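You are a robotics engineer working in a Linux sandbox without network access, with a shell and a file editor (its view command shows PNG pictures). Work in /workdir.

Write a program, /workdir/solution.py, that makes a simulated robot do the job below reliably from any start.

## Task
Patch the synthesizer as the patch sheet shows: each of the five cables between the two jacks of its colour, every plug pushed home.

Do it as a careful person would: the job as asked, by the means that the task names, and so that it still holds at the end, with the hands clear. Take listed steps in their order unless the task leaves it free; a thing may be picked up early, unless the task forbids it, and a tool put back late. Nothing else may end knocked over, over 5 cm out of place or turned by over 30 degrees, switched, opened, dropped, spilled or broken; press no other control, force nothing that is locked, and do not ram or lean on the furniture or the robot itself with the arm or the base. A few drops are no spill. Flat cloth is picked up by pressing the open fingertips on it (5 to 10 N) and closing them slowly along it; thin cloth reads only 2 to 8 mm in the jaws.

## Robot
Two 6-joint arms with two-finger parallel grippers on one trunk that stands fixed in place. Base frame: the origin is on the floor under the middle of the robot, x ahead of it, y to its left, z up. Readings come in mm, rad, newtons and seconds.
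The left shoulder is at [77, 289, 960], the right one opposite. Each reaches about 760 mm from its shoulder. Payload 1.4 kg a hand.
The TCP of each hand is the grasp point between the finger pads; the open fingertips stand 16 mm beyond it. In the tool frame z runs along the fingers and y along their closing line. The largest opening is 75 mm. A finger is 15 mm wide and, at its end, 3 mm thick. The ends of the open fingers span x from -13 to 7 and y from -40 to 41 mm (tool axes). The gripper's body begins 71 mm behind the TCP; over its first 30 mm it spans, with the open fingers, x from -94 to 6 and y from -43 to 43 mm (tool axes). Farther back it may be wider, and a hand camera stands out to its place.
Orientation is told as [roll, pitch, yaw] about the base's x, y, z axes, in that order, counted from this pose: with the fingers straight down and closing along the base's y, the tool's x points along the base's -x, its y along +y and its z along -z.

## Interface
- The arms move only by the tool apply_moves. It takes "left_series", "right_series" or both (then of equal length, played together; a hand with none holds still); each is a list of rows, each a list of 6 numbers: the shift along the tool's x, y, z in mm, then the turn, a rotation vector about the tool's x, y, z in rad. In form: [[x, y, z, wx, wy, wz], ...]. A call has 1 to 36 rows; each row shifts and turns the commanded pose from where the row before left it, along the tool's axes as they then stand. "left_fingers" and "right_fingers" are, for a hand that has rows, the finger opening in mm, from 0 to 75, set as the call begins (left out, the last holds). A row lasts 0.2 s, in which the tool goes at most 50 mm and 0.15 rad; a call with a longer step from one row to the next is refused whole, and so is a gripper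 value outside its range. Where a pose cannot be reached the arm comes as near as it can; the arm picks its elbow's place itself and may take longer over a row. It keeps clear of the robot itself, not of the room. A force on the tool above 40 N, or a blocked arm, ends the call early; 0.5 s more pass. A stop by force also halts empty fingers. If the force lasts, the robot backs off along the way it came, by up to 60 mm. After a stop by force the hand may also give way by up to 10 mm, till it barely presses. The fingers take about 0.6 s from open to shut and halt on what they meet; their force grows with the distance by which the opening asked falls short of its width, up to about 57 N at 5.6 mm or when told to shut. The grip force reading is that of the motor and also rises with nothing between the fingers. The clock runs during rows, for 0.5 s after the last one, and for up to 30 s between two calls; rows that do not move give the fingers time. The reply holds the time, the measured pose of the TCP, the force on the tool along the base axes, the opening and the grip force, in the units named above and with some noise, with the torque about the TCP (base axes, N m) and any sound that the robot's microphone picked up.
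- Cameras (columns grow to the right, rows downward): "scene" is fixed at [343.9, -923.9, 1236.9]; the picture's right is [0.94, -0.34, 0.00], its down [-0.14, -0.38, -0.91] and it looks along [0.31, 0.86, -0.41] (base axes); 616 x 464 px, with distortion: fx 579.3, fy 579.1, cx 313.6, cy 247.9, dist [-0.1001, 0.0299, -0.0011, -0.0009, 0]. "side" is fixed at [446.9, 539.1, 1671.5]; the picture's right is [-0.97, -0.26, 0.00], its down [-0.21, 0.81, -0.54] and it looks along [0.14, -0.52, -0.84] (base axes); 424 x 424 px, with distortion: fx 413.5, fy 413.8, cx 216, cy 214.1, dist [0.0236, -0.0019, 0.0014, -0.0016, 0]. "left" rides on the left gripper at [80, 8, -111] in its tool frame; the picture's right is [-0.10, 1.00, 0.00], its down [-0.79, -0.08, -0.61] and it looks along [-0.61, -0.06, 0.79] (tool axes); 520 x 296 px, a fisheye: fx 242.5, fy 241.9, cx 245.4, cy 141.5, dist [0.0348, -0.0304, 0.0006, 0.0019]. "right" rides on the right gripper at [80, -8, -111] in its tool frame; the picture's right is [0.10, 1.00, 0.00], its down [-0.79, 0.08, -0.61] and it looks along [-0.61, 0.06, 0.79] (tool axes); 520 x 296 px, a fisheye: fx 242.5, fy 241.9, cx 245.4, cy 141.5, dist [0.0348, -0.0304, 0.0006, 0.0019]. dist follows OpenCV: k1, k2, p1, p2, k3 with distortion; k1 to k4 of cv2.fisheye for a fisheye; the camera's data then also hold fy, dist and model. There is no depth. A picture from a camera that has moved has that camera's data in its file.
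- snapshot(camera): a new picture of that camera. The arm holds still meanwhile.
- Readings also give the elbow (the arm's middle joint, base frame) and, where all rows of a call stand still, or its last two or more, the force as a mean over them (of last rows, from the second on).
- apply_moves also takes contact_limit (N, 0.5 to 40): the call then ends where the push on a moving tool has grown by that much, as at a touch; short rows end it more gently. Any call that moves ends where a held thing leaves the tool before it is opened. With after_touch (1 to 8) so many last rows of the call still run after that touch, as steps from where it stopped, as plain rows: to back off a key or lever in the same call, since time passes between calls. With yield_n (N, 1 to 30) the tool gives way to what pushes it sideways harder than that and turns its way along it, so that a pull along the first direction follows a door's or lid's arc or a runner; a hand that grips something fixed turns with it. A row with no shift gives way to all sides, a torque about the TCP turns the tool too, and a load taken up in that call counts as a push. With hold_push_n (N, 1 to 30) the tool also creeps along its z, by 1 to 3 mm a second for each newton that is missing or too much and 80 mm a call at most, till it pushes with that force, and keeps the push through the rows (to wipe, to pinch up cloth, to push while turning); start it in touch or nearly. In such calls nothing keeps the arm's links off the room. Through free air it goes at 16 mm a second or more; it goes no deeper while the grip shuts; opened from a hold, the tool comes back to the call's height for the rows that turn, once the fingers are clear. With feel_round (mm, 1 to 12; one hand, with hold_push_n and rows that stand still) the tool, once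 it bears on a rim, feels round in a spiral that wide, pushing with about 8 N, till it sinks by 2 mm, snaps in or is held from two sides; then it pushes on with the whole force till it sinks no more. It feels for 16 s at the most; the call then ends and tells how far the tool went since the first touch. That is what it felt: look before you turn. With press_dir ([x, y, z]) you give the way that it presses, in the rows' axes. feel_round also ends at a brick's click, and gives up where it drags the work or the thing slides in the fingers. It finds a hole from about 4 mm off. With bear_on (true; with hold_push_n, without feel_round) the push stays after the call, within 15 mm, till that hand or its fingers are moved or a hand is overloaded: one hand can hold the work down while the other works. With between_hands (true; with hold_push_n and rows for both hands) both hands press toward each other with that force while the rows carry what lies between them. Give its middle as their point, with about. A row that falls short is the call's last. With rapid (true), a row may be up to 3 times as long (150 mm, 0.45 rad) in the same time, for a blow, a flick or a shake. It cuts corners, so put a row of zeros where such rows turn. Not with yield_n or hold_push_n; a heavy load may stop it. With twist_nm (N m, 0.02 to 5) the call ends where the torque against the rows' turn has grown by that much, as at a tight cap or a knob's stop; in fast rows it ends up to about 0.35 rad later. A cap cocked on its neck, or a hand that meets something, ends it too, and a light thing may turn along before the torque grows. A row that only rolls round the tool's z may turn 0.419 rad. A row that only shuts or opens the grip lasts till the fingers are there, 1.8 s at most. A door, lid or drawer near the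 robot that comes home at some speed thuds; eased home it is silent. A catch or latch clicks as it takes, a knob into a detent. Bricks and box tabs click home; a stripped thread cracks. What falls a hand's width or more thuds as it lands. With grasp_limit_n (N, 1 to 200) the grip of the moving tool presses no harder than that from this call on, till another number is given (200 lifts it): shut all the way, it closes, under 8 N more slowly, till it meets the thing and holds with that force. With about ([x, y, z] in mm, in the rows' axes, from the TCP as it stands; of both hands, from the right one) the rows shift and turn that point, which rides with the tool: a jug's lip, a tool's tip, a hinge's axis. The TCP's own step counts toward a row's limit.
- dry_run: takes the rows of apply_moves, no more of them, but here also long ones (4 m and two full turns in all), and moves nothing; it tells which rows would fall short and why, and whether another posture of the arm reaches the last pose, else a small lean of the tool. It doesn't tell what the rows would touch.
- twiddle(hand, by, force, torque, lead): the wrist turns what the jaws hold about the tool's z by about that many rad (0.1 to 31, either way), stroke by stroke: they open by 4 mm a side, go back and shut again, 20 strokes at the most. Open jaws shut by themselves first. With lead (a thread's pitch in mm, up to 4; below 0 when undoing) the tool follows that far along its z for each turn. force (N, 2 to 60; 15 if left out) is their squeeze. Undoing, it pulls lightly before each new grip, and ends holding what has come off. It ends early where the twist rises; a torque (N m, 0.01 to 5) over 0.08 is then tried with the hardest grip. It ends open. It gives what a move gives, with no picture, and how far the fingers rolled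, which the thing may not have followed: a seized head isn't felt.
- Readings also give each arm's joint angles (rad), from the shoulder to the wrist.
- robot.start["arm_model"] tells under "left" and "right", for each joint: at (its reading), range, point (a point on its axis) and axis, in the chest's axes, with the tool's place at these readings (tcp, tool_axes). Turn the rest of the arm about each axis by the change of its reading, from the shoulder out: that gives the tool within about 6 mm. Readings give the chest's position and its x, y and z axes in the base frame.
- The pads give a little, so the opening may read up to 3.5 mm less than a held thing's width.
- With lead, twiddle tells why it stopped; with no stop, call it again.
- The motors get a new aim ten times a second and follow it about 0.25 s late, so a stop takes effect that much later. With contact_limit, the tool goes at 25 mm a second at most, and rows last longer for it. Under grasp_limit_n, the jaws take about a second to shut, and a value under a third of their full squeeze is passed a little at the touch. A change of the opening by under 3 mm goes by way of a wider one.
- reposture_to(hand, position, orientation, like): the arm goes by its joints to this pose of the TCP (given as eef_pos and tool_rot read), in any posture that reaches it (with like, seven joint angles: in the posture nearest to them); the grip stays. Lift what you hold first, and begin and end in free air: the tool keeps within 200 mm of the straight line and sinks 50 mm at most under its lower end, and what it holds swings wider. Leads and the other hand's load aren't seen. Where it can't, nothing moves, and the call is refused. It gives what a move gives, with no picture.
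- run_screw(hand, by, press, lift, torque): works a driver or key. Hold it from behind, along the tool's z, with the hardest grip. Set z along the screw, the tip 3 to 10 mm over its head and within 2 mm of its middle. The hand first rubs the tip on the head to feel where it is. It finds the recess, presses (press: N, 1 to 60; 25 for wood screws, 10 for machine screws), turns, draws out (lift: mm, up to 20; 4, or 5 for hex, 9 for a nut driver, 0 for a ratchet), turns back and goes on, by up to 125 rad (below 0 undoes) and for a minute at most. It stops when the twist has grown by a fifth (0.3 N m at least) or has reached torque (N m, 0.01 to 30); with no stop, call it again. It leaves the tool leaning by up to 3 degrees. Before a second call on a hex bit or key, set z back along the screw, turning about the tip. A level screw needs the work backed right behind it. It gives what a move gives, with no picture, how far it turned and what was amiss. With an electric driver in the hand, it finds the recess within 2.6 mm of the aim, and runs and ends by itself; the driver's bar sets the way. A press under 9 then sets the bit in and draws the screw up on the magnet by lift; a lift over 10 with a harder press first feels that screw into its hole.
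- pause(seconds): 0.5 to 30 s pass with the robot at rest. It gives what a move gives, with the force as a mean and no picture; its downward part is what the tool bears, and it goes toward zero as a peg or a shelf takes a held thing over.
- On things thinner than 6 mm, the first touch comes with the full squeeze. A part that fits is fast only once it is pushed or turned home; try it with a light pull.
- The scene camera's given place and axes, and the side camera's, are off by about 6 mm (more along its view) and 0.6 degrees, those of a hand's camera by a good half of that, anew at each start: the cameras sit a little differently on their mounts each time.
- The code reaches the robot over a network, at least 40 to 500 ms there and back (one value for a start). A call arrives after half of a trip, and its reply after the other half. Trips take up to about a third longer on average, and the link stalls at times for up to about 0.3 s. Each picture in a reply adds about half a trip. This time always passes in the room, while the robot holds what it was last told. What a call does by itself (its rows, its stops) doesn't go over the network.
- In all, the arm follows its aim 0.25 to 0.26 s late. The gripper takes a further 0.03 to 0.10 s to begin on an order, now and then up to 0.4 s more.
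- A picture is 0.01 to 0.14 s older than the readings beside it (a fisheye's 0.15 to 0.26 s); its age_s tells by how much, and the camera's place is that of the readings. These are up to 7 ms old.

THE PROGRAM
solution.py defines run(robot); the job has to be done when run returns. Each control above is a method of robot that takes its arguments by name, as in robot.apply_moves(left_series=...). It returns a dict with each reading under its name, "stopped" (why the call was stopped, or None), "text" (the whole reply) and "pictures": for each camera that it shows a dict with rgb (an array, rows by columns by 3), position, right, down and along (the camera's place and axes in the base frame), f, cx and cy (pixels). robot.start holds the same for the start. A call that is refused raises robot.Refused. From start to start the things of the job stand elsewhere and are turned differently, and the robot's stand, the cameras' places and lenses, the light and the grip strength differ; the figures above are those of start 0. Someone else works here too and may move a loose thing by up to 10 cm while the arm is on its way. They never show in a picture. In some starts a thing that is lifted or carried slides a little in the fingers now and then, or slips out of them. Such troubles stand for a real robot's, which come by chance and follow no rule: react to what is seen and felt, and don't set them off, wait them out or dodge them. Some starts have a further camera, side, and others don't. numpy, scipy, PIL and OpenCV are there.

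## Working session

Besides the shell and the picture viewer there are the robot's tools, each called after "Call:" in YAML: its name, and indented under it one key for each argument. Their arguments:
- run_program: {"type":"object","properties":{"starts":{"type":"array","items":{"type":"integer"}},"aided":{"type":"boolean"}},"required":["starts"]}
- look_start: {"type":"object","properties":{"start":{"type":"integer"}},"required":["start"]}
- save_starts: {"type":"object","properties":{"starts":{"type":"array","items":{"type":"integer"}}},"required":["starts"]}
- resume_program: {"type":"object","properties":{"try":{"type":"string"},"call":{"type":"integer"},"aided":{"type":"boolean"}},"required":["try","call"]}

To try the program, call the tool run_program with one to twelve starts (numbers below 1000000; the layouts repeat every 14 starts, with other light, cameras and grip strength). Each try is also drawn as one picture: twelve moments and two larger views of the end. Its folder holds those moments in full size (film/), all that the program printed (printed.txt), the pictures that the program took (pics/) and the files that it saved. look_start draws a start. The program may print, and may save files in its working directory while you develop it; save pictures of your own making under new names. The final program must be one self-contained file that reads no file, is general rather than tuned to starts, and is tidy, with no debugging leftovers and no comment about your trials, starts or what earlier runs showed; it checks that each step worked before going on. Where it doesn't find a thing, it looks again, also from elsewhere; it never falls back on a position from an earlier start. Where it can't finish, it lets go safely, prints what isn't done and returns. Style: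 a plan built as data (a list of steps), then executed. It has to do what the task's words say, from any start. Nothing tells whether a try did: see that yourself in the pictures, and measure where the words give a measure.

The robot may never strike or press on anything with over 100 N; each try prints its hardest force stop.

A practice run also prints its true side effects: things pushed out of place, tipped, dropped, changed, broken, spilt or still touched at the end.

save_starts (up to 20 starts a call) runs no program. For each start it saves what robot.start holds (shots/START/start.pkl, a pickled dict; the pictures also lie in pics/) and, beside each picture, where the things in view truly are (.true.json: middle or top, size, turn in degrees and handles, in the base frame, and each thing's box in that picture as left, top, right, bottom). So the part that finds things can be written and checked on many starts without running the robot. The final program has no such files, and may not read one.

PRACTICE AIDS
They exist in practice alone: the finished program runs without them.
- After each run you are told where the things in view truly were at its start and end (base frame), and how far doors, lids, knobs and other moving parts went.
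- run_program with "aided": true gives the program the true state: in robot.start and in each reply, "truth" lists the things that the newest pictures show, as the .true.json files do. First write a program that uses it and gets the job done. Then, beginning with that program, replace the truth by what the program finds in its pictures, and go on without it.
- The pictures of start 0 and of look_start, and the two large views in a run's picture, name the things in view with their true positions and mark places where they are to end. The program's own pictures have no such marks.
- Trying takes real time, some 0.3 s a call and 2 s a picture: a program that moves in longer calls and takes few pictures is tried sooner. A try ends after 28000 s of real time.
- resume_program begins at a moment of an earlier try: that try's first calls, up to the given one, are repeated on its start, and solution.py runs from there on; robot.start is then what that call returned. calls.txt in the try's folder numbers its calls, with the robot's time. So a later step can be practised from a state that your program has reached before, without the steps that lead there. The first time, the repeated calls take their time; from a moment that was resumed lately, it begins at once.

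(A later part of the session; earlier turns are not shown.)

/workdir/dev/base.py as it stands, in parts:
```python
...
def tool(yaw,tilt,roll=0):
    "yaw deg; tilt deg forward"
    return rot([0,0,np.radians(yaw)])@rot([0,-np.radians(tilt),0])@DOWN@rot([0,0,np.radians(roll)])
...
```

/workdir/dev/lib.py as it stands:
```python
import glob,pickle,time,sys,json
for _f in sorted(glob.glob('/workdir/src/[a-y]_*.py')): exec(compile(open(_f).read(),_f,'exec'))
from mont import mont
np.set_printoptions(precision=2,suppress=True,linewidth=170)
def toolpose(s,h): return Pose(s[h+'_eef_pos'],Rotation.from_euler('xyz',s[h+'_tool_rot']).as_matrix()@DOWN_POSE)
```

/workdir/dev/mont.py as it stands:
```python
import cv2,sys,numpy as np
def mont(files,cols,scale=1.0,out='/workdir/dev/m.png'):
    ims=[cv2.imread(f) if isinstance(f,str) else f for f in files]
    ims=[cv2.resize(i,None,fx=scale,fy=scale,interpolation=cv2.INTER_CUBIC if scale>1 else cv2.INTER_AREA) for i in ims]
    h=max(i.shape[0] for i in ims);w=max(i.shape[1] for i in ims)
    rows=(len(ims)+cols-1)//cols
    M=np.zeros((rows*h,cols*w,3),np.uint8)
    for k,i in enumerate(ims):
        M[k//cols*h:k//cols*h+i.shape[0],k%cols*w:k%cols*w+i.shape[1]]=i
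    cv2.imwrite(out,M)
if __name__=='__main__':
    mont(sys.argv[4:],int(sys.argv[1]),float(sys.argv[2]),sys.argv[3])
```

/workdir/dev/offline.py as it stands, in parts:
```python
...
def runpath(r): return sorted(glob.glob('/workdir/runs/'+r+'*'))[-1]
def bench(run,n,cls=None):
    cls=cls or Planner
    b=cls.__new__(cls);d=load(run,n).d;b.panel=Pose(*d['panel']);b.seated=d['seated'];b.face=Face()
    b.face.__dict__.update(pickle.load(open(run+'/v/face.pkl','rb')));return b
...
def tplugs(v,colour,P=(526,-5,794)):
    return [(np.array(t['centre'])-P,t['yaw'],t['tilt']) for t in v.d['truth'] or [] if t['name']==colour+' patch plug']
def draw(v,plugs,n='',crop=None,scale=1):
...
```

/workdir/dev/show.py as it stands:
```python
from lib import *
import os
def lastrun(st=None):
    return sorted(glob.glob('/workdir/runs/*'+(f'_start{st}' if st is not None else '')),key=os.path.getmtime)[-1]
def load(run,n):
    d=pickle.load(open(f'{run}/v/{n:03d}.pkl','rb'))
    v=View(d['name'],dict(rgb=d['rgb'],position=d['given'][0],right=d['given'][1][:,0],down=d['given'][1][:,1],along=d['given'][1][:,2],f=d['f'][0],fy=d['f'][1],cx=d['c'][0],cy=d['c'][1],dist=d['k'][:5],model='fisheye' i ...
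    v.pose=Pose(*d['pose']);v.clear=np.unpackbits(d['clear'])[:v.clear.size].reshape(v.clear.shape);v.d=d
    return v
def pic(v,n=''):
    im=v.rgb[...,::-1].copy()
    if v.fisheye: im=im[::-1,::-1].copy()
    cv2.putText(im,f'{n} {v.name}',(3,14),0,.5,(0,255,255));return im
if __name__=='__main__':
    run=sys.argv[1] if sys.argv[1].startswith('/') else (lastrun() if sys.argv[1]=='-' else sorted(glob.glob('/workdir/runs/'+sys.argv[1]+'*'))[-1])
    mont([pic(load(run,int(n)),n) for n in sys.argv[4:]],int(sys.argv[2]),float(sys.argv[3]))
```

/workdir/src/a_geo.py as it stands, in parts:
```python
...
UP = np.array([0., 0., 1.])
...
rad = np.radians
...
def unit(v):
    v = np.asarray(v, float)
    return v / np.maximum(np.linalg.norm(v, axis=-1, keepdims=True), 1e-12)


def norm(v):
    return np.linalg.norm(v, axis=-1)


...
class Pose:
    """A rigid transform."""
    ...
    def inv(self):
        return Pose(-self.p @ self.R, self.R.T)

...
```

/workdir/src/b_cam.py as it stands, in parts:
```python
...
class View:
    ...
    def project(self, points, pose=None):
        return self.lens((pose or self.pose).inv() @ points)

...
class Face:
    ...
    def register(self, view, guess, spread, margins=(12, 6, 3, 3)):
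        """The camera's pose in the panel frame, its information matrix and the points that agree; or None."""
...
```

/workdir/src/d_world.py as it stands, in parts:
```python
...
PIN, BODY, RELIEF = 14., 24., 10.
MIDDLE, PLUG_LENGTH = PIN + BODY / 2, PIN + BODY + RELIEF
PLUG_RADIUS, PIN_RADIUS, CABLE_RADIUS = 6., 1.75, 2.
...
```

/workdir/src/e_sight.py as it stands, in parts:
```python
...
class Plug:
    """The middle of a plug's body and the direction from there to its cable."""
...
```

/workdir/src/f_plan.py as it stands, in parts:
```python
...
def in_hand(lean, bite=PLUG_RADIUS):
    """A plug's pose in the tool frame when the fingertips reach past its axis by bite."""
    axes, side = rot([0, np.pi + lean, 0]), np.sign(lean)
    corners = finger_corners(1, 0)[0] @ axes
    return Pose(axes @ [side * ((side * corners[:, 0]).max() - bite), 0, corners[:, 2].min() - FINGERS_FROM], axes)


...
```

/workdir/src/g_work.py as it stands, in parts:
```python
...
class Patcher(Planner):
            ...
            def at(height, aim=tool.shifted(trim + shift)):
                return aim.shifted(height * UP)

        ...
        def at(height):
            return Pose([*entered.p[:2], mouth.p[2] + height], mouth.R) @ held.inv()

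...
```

View /workdir/dev/m.png

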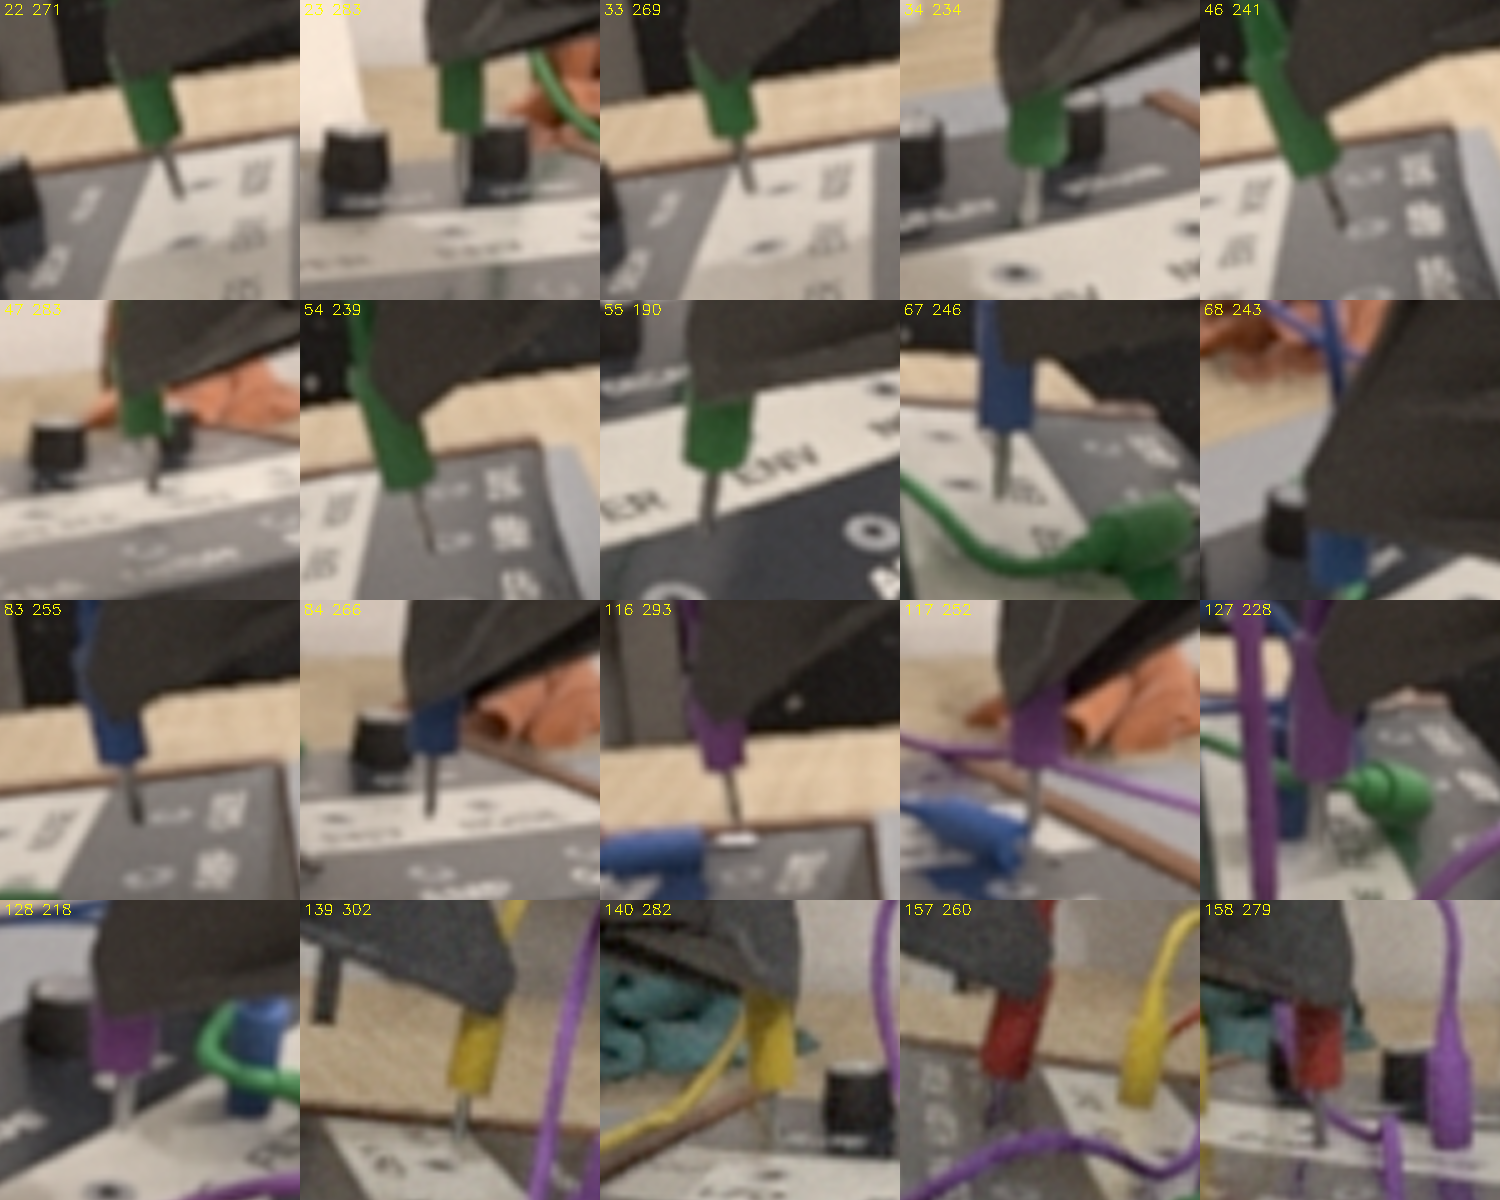

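```bash
cd /workdir/runs/011_start2; grep -n "^hold\|^enter\|^push\|INHAND\|=====\|TROUBLE\|^gap\|TRUE gap\|^grasp\|^mouth\|^stage\|^refit" log.txt | cut -c1-210 | head -150
```

```text
76:========= a green plug into OUT jack 5
86:grasp right lean 75 roll 0 skew 0 bite 6.0 direct True cost 2.0 room 31.6 open 28.0
87:grasp right lean 75 roll 0 skew -12 bite 6.0 direct True cost 3.3 room 8.7 open 28.0
90:refit by [-2.7  0.6  0.4] turn 0 evidence 0.92 [1. 1. 0. 1.]
96:   INHAND tip [32.3  1.2 16.6] model [29.   0.  18.9] lean 80.3 ERR [-2.4  1.7  3. ]
97:mouth turn -5.765850155015277e-17 1.4523417110124195
107:hold [27.9  0.7 16. ] was [29.   0.  18.9] lean 77.1 side -1.3 evidence 1.19 views 2 sd [1.7 1.4 1.3]
108:   INHAND tip [34.2 -1.3 19.5] model [27.9  0.7 16. ] lean 80.4 ERR [ 1.7 -2.  -7. ]
112:enter [0. 0. 0.] tip [ 3.1 -0.9  5. ]
114:enter [-2.2 -0.   0. ] tip [-2.   0.3 -2.2]
116:enter [2.2 0.  0. ] tip [ 1.1 -0.  -1.9]
118:enter [-0.   2.2  0. ] tip [-0.4  0.7 -1.7]
120:enter [ 0.  -2.2  0. ] tip [ 0.   0.1 -1.4]
130:hold [28.4  0.4 13.6] was [27.9  0.7 16. ] lean 80.5 side -2.0 evidence 1.13 views 2 sd [1.7 1.4 1.3]
131:   INHAND tip [34.5 -2.2 17.6] model [28.4  0.4 13.6] lean 84.3 ERR [ 2.6 -2.7 -6.8]
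135:enter [0. 0. 0.] tip [ 2.2 -0.1  4.6]
137:enter [-2.2 -0.   0. ] tip [-1.8  0.1 -1.9]
139:enter [2.2 0.  0. ] tip [ 1.1  0.  -2. ]
141:enter [-0.   2.2  0. ] tip [ 0.   0.3 -1.7]
143:enter [ 0.  -2.2  0. ] tip [ 0.1 -0.5 -1.4]
145:TROUBLE the plug sits too badly in the hand to reach its jack
151:========= a green plug into OUT jack 5
174:grasp right lean 75 roll 0 skew -24 bite 6.0 direct True cost 4.1 room 8.5 open 28.0
175:grasp right lean 60 roll 0 skew 0 bite 6.0 direct True cost 1.2 room 25.1 open 28.0
178:refit by [-1.8  0.2  0.8] turn 0 evidence 0.86 [1.  1.  0.  0.9]
184:   INHAND tip [ -7.  -17.9  21.4] model [26.2  0.  27.1] lean -70.2 ERR [ -5.4 -37.8  -0.3]
185:mouth turn -5.765850155015277e-17 1.211409676351432
195:hold [24.   1.5 26.6] was [26.2  0.  27.1] lean 43.5 side -1.7 evidence 1.16 views 2 sd [1.5 1.1 0.9]
196:   INHAND tip [26.7 -2.7 31. ] model [24.   1.5 26.6] lean 59.1 ERR [ 2.4 -4.3 -4.5]
205:hold [22.3  0.8 32.1] was [24.   1.5 26.6] lean 40.2 side -2.0 evidence 1.27 views 2 sd [1.  0.8 0.7]
206:   INHAND tip [20.8 -6.7 34.5] model [22.3  0.8 32.1] lean 40.1 ERR [ 2.8 -7.5 -0.4]
210:enter [0. 0. 0.] tip [-0.4 -0.9 -1.8]
212:enter [-2.2 -0.   0. ] tip [-2.3 -0.9 -2.4]
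214:enter [2.2 0.  0. ] tip [ 1.  -0.8 -2.5]
216:enter [-0.   2.2  0. ] tip [-0.3 -0.2 -2.6]
218:enter [ 0.  -2.2  0. ] tip [-1.6 -3.1 -2.4]
228:hold [21.7 -0.5 31.4] was [22.3  0.8 32.1] lean 41.4 side -1.8 evidence 1.28 views 2 sd [1.  0.9 0.7]
229:   INHAND tip [ 18.3 -10.4  34.9] model [21.7 -0.5 31.4] lean 35.2 ERR [ 4.9 -9.9  0. ]
233:enter [0. 0. 0.] tip [ 1.  -1.8 -1.7]
235:enter [-2.2 -0.   0. ] tip [-0.8 -1.9 -2.1]
237:enter [2.2 0.  0. ] tip [ 1.9 -1.2 -2.3]
239:enter [-0.   2.2  0. ] tip [ 0.3 -0.4 -2.3]
241:enter [ 0.  -2.2  0. ] tip [ 0.1 -3.1 -2. ]
243:TROUBLE the pin does not find the jack
250:========= a green plug into IN jack 4
263:grasp right lean 75 roll 5 skew -24 bite 5.9 direct True cost 4.2 room 13.0 open 28.0
264:grasp right lean 70 roll 0 skew 0 bite 6.0 direct True cost 1.7 room 33.8 open 28.0
267:refit by [-2.1  0.5  1.5] turn 5 evidence 0.87 [1. 1. 0. 1.]
273:   INHAND tip [29.9 -2.4 22.1] model [28.4  0.  21.8] lean 81.2 ERR [ 0.4 -2.8 -0.5]
274:mouth turn -5.765850155015277e-17 1.3753500357158135
284:hold [26.9  1.3 18.7] was [28.4  0.  21.8] lean 89.2 side -0.9 evidence 1.21 views 2 sd [0.7 1.4 0.7]
285:   INHAND tip [29.5 -1.9 24.8] model [26.9  1.3 18.7] lean 82.0 ERR [ 4.8 -3.2 -4.5]
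286:TROUBLE the plug sits too badly in the hand to reach its jack
292:========= a green plug into IN jack 4
314:grasp right lean 110 roll 0 skew 0 bite 5.9 direct False cost 9.6 room 23.9 open 28.0
315:grasp right lean 60 roll 0 skew 0 bite 6.0 direct True cost 1.3 room 25.0 open 28.0
319:refit by [-1.4  1.4  4. ] turn 0 evidence 0.95 [1. 1. 0. 1.]
325:   INHAND tip [-16.1  -5.6  23.1] model [26.2  0.  27.1] lean -78.8 ERR [  2.8 -42.7  -0.9]
326:mouth turn -5.765850155015277e-17 1.315166265525181
336:hold [28.7  0.1 25.8] was [26.2  0.  27.1] lean 73.4 side 0.4 evidence 1.02 views 2 sd [0.6 1.2 0.6]
337:   INHAND tip [26.  -2.3 35. ] model [28.7  0.1 25.8] lean 55.7 ERR [ 9.2 -2.6 -2.2]
346:hold [29.1  0.5 25.2] was [28.7  0.1 25.8] lean 75.7 side 0.0 evidence 0.88 views 2 sd [0.6 1.1 0.5]
347:   INHAND tip [29.9 -4.6 31.1] model [29.1  0.5 25.2] lean 68.6 ERR [ 5.4 -5.2 -2.5]
352:enter [0. 0. 0.] tip [ 3.1 -0.7  0.4]
354:enter [-2.2 -0.   0. ] tip [ 0.9 -2.   0.1]
356:enter [2.2 0.  0. ] tip [ 5.5 -0.7  0.2]
358:enter [-0.   2.2  0. ] tip [3.4 0.9 0.3]
360:enter [ 0.  -2.2  0. ] tip [ 3.2 -2.6  0.2]
370:hold [29.4  0.5 24.5] was [29.1  0.5 25.2] lean 77.1 side -0.2 evidence 0.76 views 2 sd [0.6 0.9 0.5]
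371:   INHAND tip [30.3 -4.3 29.8] model [29.4  0.5 24.5] lean 70.5 ERR [ 4.8 -5.  -2.1]
376:enter [0. 0. 0.] tip [ 3.9 -0.9  0.3]
378:enter [-2.2 -0.   0. ] tip [ 1.8 -2.1  0.3]
380:enter [2.2 0.  0. ] tip [ 6.2 -0.4  0.1]
382:enter [-0.   2.2  0. ] tip [3.4 0.4 0.3]
384:enter [ 0.  -2.2  0. ] tip [ 3.7 -3.2  0.3]
386:TROUBLE the pin does not find the jack
393:========= a blue plug into OUT jack 4
404:grasp right lean 75 roll -5 skew 0 bite 5.6 direct True cost 2.5 room 29.0 open 28.0
405:grasp right lean 75 roll 0 skew 12 bite 6.0 direct True cost 2.9 room 33.2 open 28.0
408:refit by [-1.7  0.5  1.1] turn 1 evidence 0.93 [1. 1. 0. 1.]
414:   INHAND tip [30.  -1.2 20.4] model [29.   0.  18.9] lean 76.9 ERR [-1.3 -1.3 -1.1]
415:mouth turn -5.765850155015277e-17 1.5281420218278958
425:hold [25.3  0.5 19.9] was [29.   0.  18.9] lean 80.4 side -0.2 evidence 1.02 views 2 sd [1.6 1.4 1.4]
426:   INHAND tip [32.5  0.2 19.9] model [25.3  0.5 19.9] lean 78.1 ERR [-1.9 -0.2 -7. ]
430:enter [0. 0. 0.] tip [ 0.3  0.8 -1.2]
432:enter [-2.2 -0.   0. ] tip [-0.5  1.7 -0.3]
434:enter [2.2 0.  0. ] tip [ 1.3  0.6 -2.1]
436:enter [-0.   2.2  0. ] tip [ 0.7  1.2 -1.6]
438:enter [ 0.  -2.2  0. ] tip [ 0.9  0.4 -1.1]
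440:TROUBLE the plug sits too badly in the hand to reach its jack
446:========= a blue plug into OUT jack 4
459:grasp right lean 60 roll 0 skew 0 bite 6.0 direct True cost 1.4 room 16.0 open 28.0
460:grasp right lean 65 roll 20 skew 0 bite 6.0 direct True cost 1.9 room 14.2 open 28.0
463:refit by [-2.  -0.4  3.2] turn -10 evidence 0.92 [1. 1. 0. 1.]
469:   INHAND tip [30.5 -2.9 26.4] model [27.4  0.  24.5] lean 69.5 ERR [-3.7 -0.5 -2.7]
470:mouth turn -5.765850155015277e-17 1.3019635593542818
480:hold [26.   0.4 23.1] was [27.4  0.  24.5] lean 69.9 side -0.1 evidence 1.25 views 2 sd [1.1 1.3 1. ]
481:   INHAND tip [31.4 -1.  28.3] model [26.   0.4 23.1] lean 68.9 ERR [ 2.4 -1.3 -7.1]
485:enter [0. 0. 0.] tip [3.6 0.1 4.6]
487:enter [-2.2 -0.   0. ] tip [ 1.7 -0.1  4.4]
489:enter [2.2 0.  0. ] tip [ 5.3 -0.1  4.3]
491:enter [-0.   2.2  0. ] tip [-0.7  0.8 -3.7]
493:push 5 tip [-1.   1.1 -4.2] [-2.2 -0.7  5.3] 
495:push 8 tip [-1.3  0.6 -5.7] [-3.  -0.9  9. ] 
498:push 11 tip [ -3.2   0.7 -10.6] [2.4 0.9 8.5] heard: snap
505:gap ('OUT', 3) 2.0 evidence 0.50 of 1
506:   TRUE gap 1.0 tilt 1
511:gap ('OUT', 3) 1.0 evidence 0.98 of 2
512:   TRUE gap 1.0 tilt 1
514:========= a blue plug into IN jack 5
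527:grasp right lean 65 roll 15 skew 0 bite 6.0 direct True cost 1.6 room 17.3 open 28.0
530:refit by [-2.2 -0.2  0.5] turn -2 evidence 0.88 [1.  1.  0.  0.9]
536:   INHAND tip [26.8 -6.1 23.8] model [27.4  0.  24.5] lean 70.3 ERR [ 6.  -1.6 -0.5]
537:mouth turn -5.765850155015277e-17 1.277076611924338
547:hold [25.1  1.2 24.9] was [27.4  0.  24.5] lean 68.8 side 0.4 evidence 0.91 views 2 sd [0.8 1.1 0.5]
548:   INHAND tip [27.5 -0.4 26.1] model [25.1  1.2 24.9] lean 68.2 ERR [ 0.1 -1.6 -2.7]
553:enter [0. 0. 0.] tip [4.6 0.5 0.2]
555:enter [-2.2 -0.   0. ] tip [ 2.4  1.8 -1.8]
557:enter [2.2 0.  0. ] tip [ 7.1  1.4 -0.5]
559:enter [-0.   2.2  0. ] tip [ 5.   3.7 -2.2]
561:enter [ 0.  -2.2  0. ] tip [ 5.4  2.1 -1.6]
571:hold [27.3 -0.4 18.3] was [25.1  1.2 24.9] lean 80.4 side -0.6 evidence 1.10 views 2 sd [0.7 1.2 0.6]
572:   INHAND tip [28.9 -2.7 20. ] model [27.3 -0.4 18.3] lean 79.1 ERR [ 1.  -2.3 -2.1]
573:TROUBLE the plug sits too badly in the hand to reach its jack
579:========= a blue plug into IN jack 5
600:grasp right lean 75 roll 0 skew -12 bite 5.7 direct True cost 3.6 room 8.9 open 28.0
603:refit by [-2.   2.6  3.9] turn 1 evidence 0.83 [1.  1.  0.  0.9]
609:   INHAND tip [31.  -3.  19.5] model [29.   0.  18.9] lean 79.1 ERR [-3.2 -1.6 -0.6]
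610:mouth turn -5.765850155015277e-17 1.5035929737636025
620:hold [29.6  0.2 20.5] was [29.   0.  18.9] lean 78.0 side 1.0 evidence 0.88 views 2 sd [0.8 1.  0.5]
621:   INHAND tip [32.7 -2.7 21.6] model [29.6  0.2 20.5] lean 76.9 ERR [ 0.2 -3.  -3.3]
626:enter [0. 0. 0.] tip [2.7 0.5 1.4]
628:enter [-2.2 -0.   0. ] tip [ 0.6  1.9 -1.5]
630:enter [2.2 0.  0. ] tip [3.6 0.4 1. ]
632:enter [-0.   2.2  0. ] tip [ 1.4  2.2 -3.4]
634:enter [ 0.  -2.2  0. ] tip [ 1.5  1.  -2.8]
644:hold [29.8  0.1 18.2] was [29.6  0.2 20.5] lean 81.1 side 0.8 evidence 0.73 views 2 sd [0.7 1.  0.5]
645:   INHAND tip [32.8 -3.9 20.1] model [29.8  0.1 18.2] lean 79.5 ERR [ 1.2 -3.8 -3.4]
649:enter [0. 0. 0.] tip [ 3.1 -0.6  2.4]
651:enter [-2.2 -0.   0. ] tip [ 1.7 -0.4  2.5]
653:enter [2.2 0.  0. ] tip [ 4.1 -1.2  2.5]
655:enter [-0.   2.2  0. ] tip [3.  1.2 2.7]
657:enter [ 0.  -2.2  0. ] tip [ 2.6 -2.8  2.7]
659:TROUBLE the plug sits too badly in the hand to reach its jack
666:========= a purple plug into IN jack 6
677:grasp right lean -90 roll -25 skew 0 bite 2.7 direct False cost 12.8 room 7.4 open 28.0
678:grasp right lean 130 roll -30 skew -12 bite 1.3 direct False cost 14.7 room 17.0 open 28.0
682:refit by [-1.  -0.3  1.4] turn -4 evidence 0.85 [0.7 1.  0.  1. ]
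688:TROUBLE the plug's body is not in the jaws (they read 0.0 mm)
693:========= a purple plug into IN jack 6
```

```bash
cd /workdir; cp -r src dev/src_v2; cat > src/e_upright.py <<'E'


# ---------------------------------------------------------------- measuring an upright plug

class Outline:
    """A picture's part round an upright plug, redrawn to scale with the plug's axis along its columns."""

    RES, HALF = 0.25, 40.

    def __init__(self, view, colour, plug):
        self.eye, centre = view.pose.p, plug.at(PIN + 4)
        self.distance, self.along = norm(centre - self.eye), unit(centre - self.eye)
        self.across = unit(np.cross(self.along, plug.back))
        self.up = np.cross(self.across, self.along)
        steps = np.arange(-self.HALF, self.HALF, self.RES)
        points = centre + steps[None, :, None] * self.across + steps[:, None, None] * self.up
        u, v = np.moveaxis(view.project(points).astype(np.float32), -1, 0)
        rgb = cv2.remap(view.rgb.astype(np.float32), u, v, cv2.INTER_CUBIC, borderMode=cv2.BORDER_REPLICATE)
        rgb = cv2.GaussianBlur(2 * rgb - rgb.mean(-1, keepdims=True), (0, 0), .55 * self.distance / view.f[0] / self.RES)
        slopes = [norm(np.gradient(rgb, self.RES, axis=axis)) for axis in (1, 0)]
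        self.maps = np.dstack([cv2.remap(view.colour(colour), u, v, cv2.INTER_LINEAR)]
                              + [slope / (slope + 25) for slope in slopes]).astype(np.float32)

    def flat(self, points):
        way = points - self.eye
        return np.stack([way @ self.across, way @ self.up], -1) * (self.distance / (way @ self.along))[:, None]

    def terms(self, tips, backs):
        """For each of these plugs, how well the picture shows its colour, its sides, its lower edge and its pin."""
        base = self.flat(tips + PIN * backs)
        up = self.flat(tips + (PIN + 1) * backs) - base
        across = unit(up) @ [[0, -1], [1, 0]]
        bulge = abs(self.along @ backs.mean(0)) / np.sqrt(1 - (self.along @ backs.mean(0)) ** 2)

        def read(r, s):
            r, s = np.broadcast_arrays(r, s)
            places = base[:, None] + r.reshape(-1, 1) * across[:, None] + s.reshape(-1, 1) * up[:, None]
            places = ((places + self.HALF) / self.RES).astype(np.float32)
            return np.moveaxis(cv2.remap(self.maps, places[..., 0], places[..., 1], cv2.INTER_LINEAR), -1, 0)

        sides, heights = np.array([[-1], [1]]), np.arange(1.5, 22, 2.)
        bounded = np.maximum(read(sides * (PLUG_RADIUS - 2.2), heights)[0] - read(sides * (PLUG_RADIUS + 2.2), heights)[0], 0)
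        flanks = 2 * (read(sides * PLUG_RADIUS, heights)[1] * np.minimum(1.5 * bounded, 1)).mean(1)
        r = np.linspace(-4.5, 4.5, 7)
        rim = -bulge * np.sqrt(PLUG_RADIUS ** 2 - r ** 2)
        bounded = np.maximum(read(r, rim + 2.2)[0] - read(r, rim - 2.2)[0], 0)
        bottom = (read(r, rim)[2] * np.minimum(1.5 * bounded, 1)).mean(1)
        shaft = np.linspace(1 - PIN, rim.min() - 1.5, 7)
        pin = read(sides * PIN_RADIUS, shaft)[1].reshape(len(tips), 2, -1)
        colour = read(np.linspace(-4, 4, 4)[:, None], np.arange(1, 8, 2.))[0].mean(1) - read(r, rim - 3.5)[0].mean(1) / 2
        return np.array([colour, flanks, bottom, np.sqrt(pin[:, 0] * pin[:, 1]).mean(1)])

    def score(self, tips, backs):
        return np.array([.6, 1., .7, .7]) @ self.terms(tips, backs)


def fit_upright(outlines, pose, pivot, spread):
    """The plug's pose that fits the outlines best, and for each how clearly it shows the plug there.

    The plug is shifted along and turned about the axes of its expected pose by about spread, round a
    point that lies pivot up its axis.
    """
    rng = np.random.default_rng(0)

    def plugs(z):
        shift, tilt = z[:, :3] * spread[:3], z[:, 3:] * spread[3:]
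        backs = unit(np.c_[tilt, np.ones(len(z))])
        return pose @ (shift + pivot * (UP - backs)), backs @ pose.R.T

    z = 1.2 * rng.normal(size=(6000, 5))
    for kept in (200, 100, 60, 40, 30, 20, 20, 20):
        value = sum(outline.score(*plugs(z)) for outline in outlines) - .025 * (z * z).sum(1)
        best = z[np.argsort(-value)[:kept]]
        z = np.vstack([best, np.repeat(best, 1000 // kept, 0) + rng.multivariate_normal(
            np.zeros(5), .5 * np.cov(best.T), 1000 // kept * kept)])
    tip, back = plugs(best.mean(0)[None])
    across = unit(np.cross(back[0], pose.R[:, 0]))
    found = Pose(tip[0], np.array([np.cross(across, back[0]), across, back[0]]).T)
    return found, [outline.terms(tip, back)[:, 0] for outline in outlines]
E
cd dev; cat > t27.py <<'E'
from offline import *
run=runpath('011');b=bench(run,34)
def posed2(n):
    v=load(run,n);g=b.panel.inv()@v.pose
    f=b.face.register(v,g,(8,.05),(20,12,6,3,3))
    if f: v.pose=b.panel@f[0]
    v.n=len(f[2]) if f else 0
    return v
def over(v,pose,n):
    s=5;im=cv2.resize(v.rgb[...,::-1],None,fx=s,fy=s,interpolation=cv2.INTER_CUBIC)
    a=pose.R[:,2];d=unit(pose.p-v.pose.p);nn=unit(np.cross(a,d));m=np.cross(nn,a);m*=-np.sign(m@d)
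    pts=[pose.p+t*a+sg*6*nn for t in np.arange(14,38,3) for sg in (-1,1)]+[pose.p+t*a+sg*1.75*nn for t in np.arange(0,13,3) for sg in (-1,1)]+[pose.p+14*a+6*(np.cos(p)*m+np.sin(p)*nn) for p in np.linspace(-1,1,5)]
    for q in (v.project(np.array(pts))+.5)*s-.5: cv2.circle(im,tuple(np.round(q*16).astype(int)),12,(255,255,0),-1,cv2.LINE_AA,4)
    c=(v.project(pose.p+18*a)*s).astype(int);h=120;im=np.pad(im,((h,h),(h,h),(0,0)));im=im[c[1]:c[1]+2*h,c[0]:c[0]+2*h][::-1,::-1].copy()
    cv2.putText(im,n,(3,14),0,.45,(0,255,255));return im
if __name__=='__main__':
  ims=[]
  for n0,col,lean in ((22,'green',75),(25,'green',75),(33,'green',60),(36,'green',50),(46,'green',70),(54,'green',60),(57,'green',60),(67,'blue',75),(74,'blue',65),(83,'blue',65),(86,'blue',70),(94,'blue',75),(97,'blue',75),(116,'purple',60),(127,'purple',60),(139,'yellow',75),(157,'red',75)):
    vs=[posed2(n0),posed2(n0+1)];h='right' if vs[0].name=='left' else 'left';tool=Pose(*vs[0].d['arms'][h]['pose'])
    pose=tool@in_hand(rad(lean));t0=time.time()
    plug=Plug(pose@[0,0,MIDDLE],pose.R[:,2])
    os_=[Outline(v,col,plug) for v in vs]
    f,terms=fit_upright(os_,pose,30,np.array([3,3,5,.15,.03]))
    held=tool.inv()@f;a=held.R[:,2];tl=[(np.array(t['centre']),t['tilt']) for t in vs[0].d['truth'] if t['name']==col+' patch plug' and t['centre'][2]>815]
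    print(n0,col,[v.n for v in vs],'held',held.p,'lean %.1f side %.1f tilt %.1f'%(np.degrees(np.arctan2(-a[0],-a[2])),np.degrees(a[1]),np.degrees(np.arccos(f.R[2,2]))),'true',[(b.panel.inv()@f@[0,0,24]-Pose([523,-50,795.5],b.panel.R).inv()@c,k) for c,k in tl],*terms,round(time.time()-t0,2))
    ims+=[over(v,f,f'{n0+i} {v.n}') for i,v in enumerate(vs)]
  mont(ims,8,1)
E
python3 t27.py
```

```text
22 green [30, 0] held [33.89 -3.05 19.61] lean 78.6 side 1.1 tilt 4.3 true [(array([-0.15, -1.72,  0.34]), 6)] [0.62 0.4  0.27 0.58] [0.   0.4  0.   0.25] 0.16
25 green [27, 0] held [35.36 -2.61 18.8 ] lean 78.1 side 0.1 tilt 1.2 true [(array([-1.22, -0.55, -0.91]), 7)] [0.63 0.37 0.41 0.71] [0.   0.22 0.   0.17] 0.15
33 green [32, 39] held [27.58 -1.32 28.82] lean 60.6 side 0.5 tilt 1.1 true [(array([-1.22,  0.46,  0.38]), 3)] [0.6  0.33 0.37 0.59] [0.99 0.6  0.48 0.58] 0.15
36 green [33, 38] held [27.21  0.28 28.3 ] lean 59.2 side 0.6 tilt 15.5 true [(array([-0.69,  0.41,  0.22]), 19)] [0.53 0.36 0.3  0.54] [1.   0.74 0.51 0.37] 0.15
46 green [35, 33] held [29.39 -2.79 24.65] lean 79.2 side -0.3 tilt 9.2 true [(array([-1.14, -1.08,  0.37]), 12)] [0.72 0.66 0.47 0.55] [0.39 0.15 0.29 0.48] 0.13
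54 green [35, 28] held [28.65 -0.57 30.67] lean 64.4 side 0.7 tilt 4.4 true [(array([-1.23,  0.35, -0.09]), 6)] [0.7  0.66 0.52 0.43] [0.8  0.58 0.57 0.62] 0.14
57 green [36, 32] held [29.67 -1.54 30.65] lean 65.8 side 0.9 tilt 7.3 true [(array([-1.34,  1.61, -0.7 ]), 6)] [0.66 0.63 0.43 0.56] [0.76 0.25 0.21 0.4 ] 0.17
67 blue [21, 0] held [32.52  0.19 20.5 ] lean 77.9 side 0.1 tilt 2.8 true [(array([-0.38, -0.06, -0.14]), 3)] [0.74 0.87 0.59 0.7 ] [0.   0.   0.   0.06] 0.15
74 blue [23, 13] held [31.43 -2.29 28.23] lean 69.4 side 0.4 tilt 4.5 true [(array([-0.69, -1.  , -0.03]), 4)] [0.79 0.94 0.59 0.57] [0.   0.   0.   0.32] 0.12
83 blue [26, 38] held [27.49  0.69 25.03] lean 67.6 side 1.0 tilt 2.5 true [(array([-0.78,  0.97,  0.48]), 3)] [0.65 0.35 0.46 0.52] [0.75 0.32 0.47 0.64] 0.14
86 blue [27, 25] held [29.39 -1.47 20.33] lean 75.7 side -0.1 tilt 6.5 true [(array([-1.87, -0.01,  0.63]), 10)] [0.59 0.22 0.31 0.55] [0.62 0.36 0.36 0.49] 0.14
94 blue [25, 33] held [32.84 -0.56 19.93] lean 77.0 side 0.0 tilt 2.2 true [(array([-2.15,  0.51,  0.39]), 4)] [0.74 0.35 0.32 0.5 ] [0.67 0.29 0.51 0.72] 0.15
97 blue [25, 35] held [32.72 -2.08 19.82] lean 78.2 side 0.5 tilt 0.7 true [(array([-1.36,  0.17,  0.2 ]), 3)] [0.69 0.39 0.35 0.45] [0.66 0.27 0.51 0.7 ] 0.14
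116 purple [21, 32] held [27.48 -0.76 29.01] lean 54.9 side -0.4 tilt 4.5 true [(array([-3.49,  0.37,  0.5 ]), 4)] [0.27 0.13 0.15 0.68] [0.66 0.23 0.49 0.5 ] 0.14
127 purple [18, 20] held [30.42  0.59 25.73] lean 70.6 side -0.1 tilt 6.0 true [(array([-0.87,  0.42, -0.4 ]), 4)] [0.93 0.72 0.42 0.5 ] [0.83 0.31 0.5  0.52] 0.15
139 yellow [23, 28] held [36.04 -2.93 27.05] lean 76.0 side -0.1 tilt 2.3 true [(array([-2.06, -0.76,  0.13]), 7)] [0.98 1.01 0.51 0.42] [0.99 0.96 0.54 0.21] 0.14
157 red [21, 28] held [38.19  3.36 11.88] lean 79.7 side -0.5 tilt 4.5 true [(array([-15.45,   2.13,  -0.77]), 6)] [0.96 1.09 0.45 0.29] [1.   0.83 0.51 0.49] 0.15
```

View /workdir/dev/m.png

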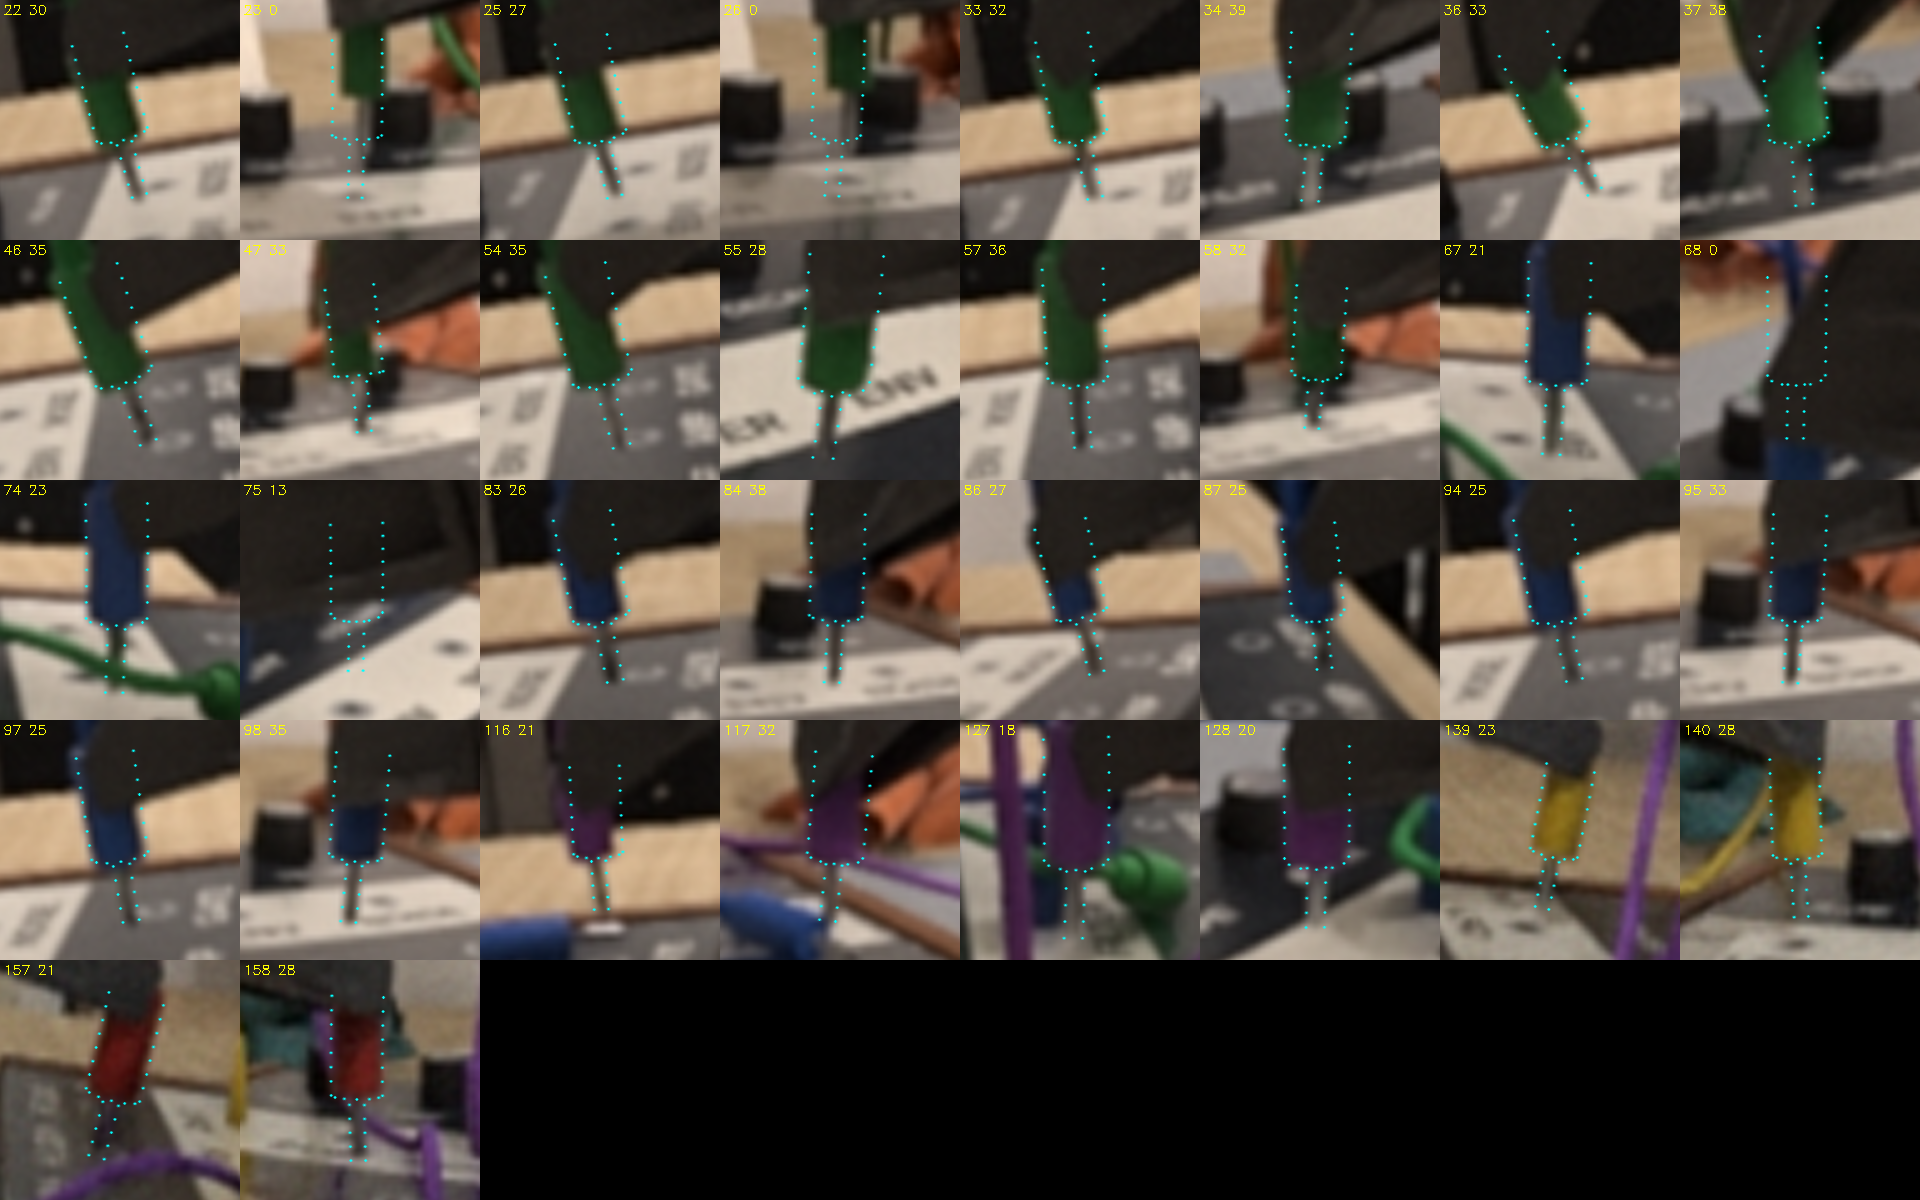

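```bash
cd /workdir/dev; python3 - <<'E'
import json
for t in json.load(open('/workdir/shots/0/pics/000_scene.true.json'))['things'][:4]: print(t)
E
cat > t28.py <<'E'
from t27 import *
import lib
cases=((33,'green',60),(36,'green',50),(46,'green',70),(54,'green',60),(57,'green',60),(83,'blue',65),(86,'blue',70),(94,'blue',75),(97,'blue',75),(116,'purple',60),(127,'purple',60),(139,'yellow',75),(157,'red',75))
D=[]
for n0,col,lean in cases:
    vs=[posed2(n0),posed2(n0+1)];h='right' if vs[0].name=='left' else 'left';tool=Pose(*vs[0].d['arms'][h]['pose'])
    pose=tool@in_hand(rad(lean));plug=Plug(pose@[0,0,MIDDLE],pose.R[:,2])
    tl=[(np.array(t['centre']),t['tilt']) for t in vs[0].d['truth'] if t['name']==col+' patch plug' and t['centre'][2]>815][0]
    D.append((pose,[Outline(v,col,plug) for v in vs],tl))
for R,r in ((6,1.75),(5.6,1.75),(5.3,1.75),(5,1.75),(4.7,1.75),(5.3,1.5),(5.3,1.25),(5.3,2)):
    lib.PLUG_RADIUS,lib.PIN_RADIUS=R,r;T=[];E=[]
    for pose,os_,(c,k) in D:
        f,terms=fit_upright(os_,pose,30,np.array([3,3,5,.15,.03]));T+=terms
        E.append(np.r_[b.panel.inv()@f@[0,0,24]-Pose([523,-50,795.5],b.panel.R).inv()@c,np.degrees(np.arccos(f.R[2,2]))-k])
    E=np.array(E)[:-4];print(R,r,np.round(np.mean(T,0)*100),E.mean(0),E.std(0))
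E
python3 t28.py
```

```text
{'name': 'red patch cable', 'centre': [582.0, 330.0, 746.0], 'corners': [[495.0, 308.0, 750.0], [652.0, 314.0, 746.0], [651.0, 345.0, 746.0], [495.0, 352.0, 750.0]], 'top_z': 750.0, 'box': [179, 212, 250, 226]}
{'name': 'red patch plug', 'centre': [473.0, 352.0, 750.0], 'size': [12.0, 12.0, 48.0], 'yaw': -90.0, 'tilt': 90, 'foot_top_z': [744.0, 756.0], 'box': [159, 216, 179, 223]}
{'name': 'red patch plug', 'centre': [473.0, 308.0, 750.0], 'size': [12.0, 12.0, 48.0], 'yaw': -90.0, 'tilt': 90, 'foot_top_z': [744.0, 756.0], 'box': [161, 224, 183, 230]}
{'name': 'yellow patch cable', 'centre': [582.0, 235.0, 746.0], 'corners': [[495.0, 213.0, 750.0], [654.0, 222.0, 746.0], [653.0, 252.0, 746.0], [495.0, 257.0, 750.0]], 'top_z': 750.0, 'box': [246, 225, 262, 235]}
6 1.75 [74. 49. 42. 51.] [-1.31  0.38  0.21 -1.84] [0.44 0.69 0.37 1.44]
5.6 1.75 [71. 57. 42. 51.] [-0.61  0.35 -0.03 -0.71] [0.34 0.6  0.43 1.31]
5.3 1.75 [70. 61. 42. 51.] [-0.35  0.21 -0.17 -0.24] [0.4  0.71 0.49 0.96]
5 1.75 [70. 61. 42. 51.] [-0.33  0.19 -0.22 -0.13] [0.46 0.59 0.53 1.08]
4.7 1.75 [70. 59. 42. 51.] [-0.38  0.16 -0.32 -0.19] [0.49 0.66 0.51 1.34]
5.3 1.5 [70. 61. 42. 52.] [-0.36  0.09 -0.2  -0.26] [0.42 0.45 0.49 0.86]
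5.3 1.25 [70. 61. 42. 51.] [-0.36  0.11 -0.2  -0.26] [0.41 0.46 0.5  0.84]
5.3 2 [70. 61. 42. 49.] [-0.36  0.22 -0.17 -0.14] [0.41 0.7  0.5  0.97]
```

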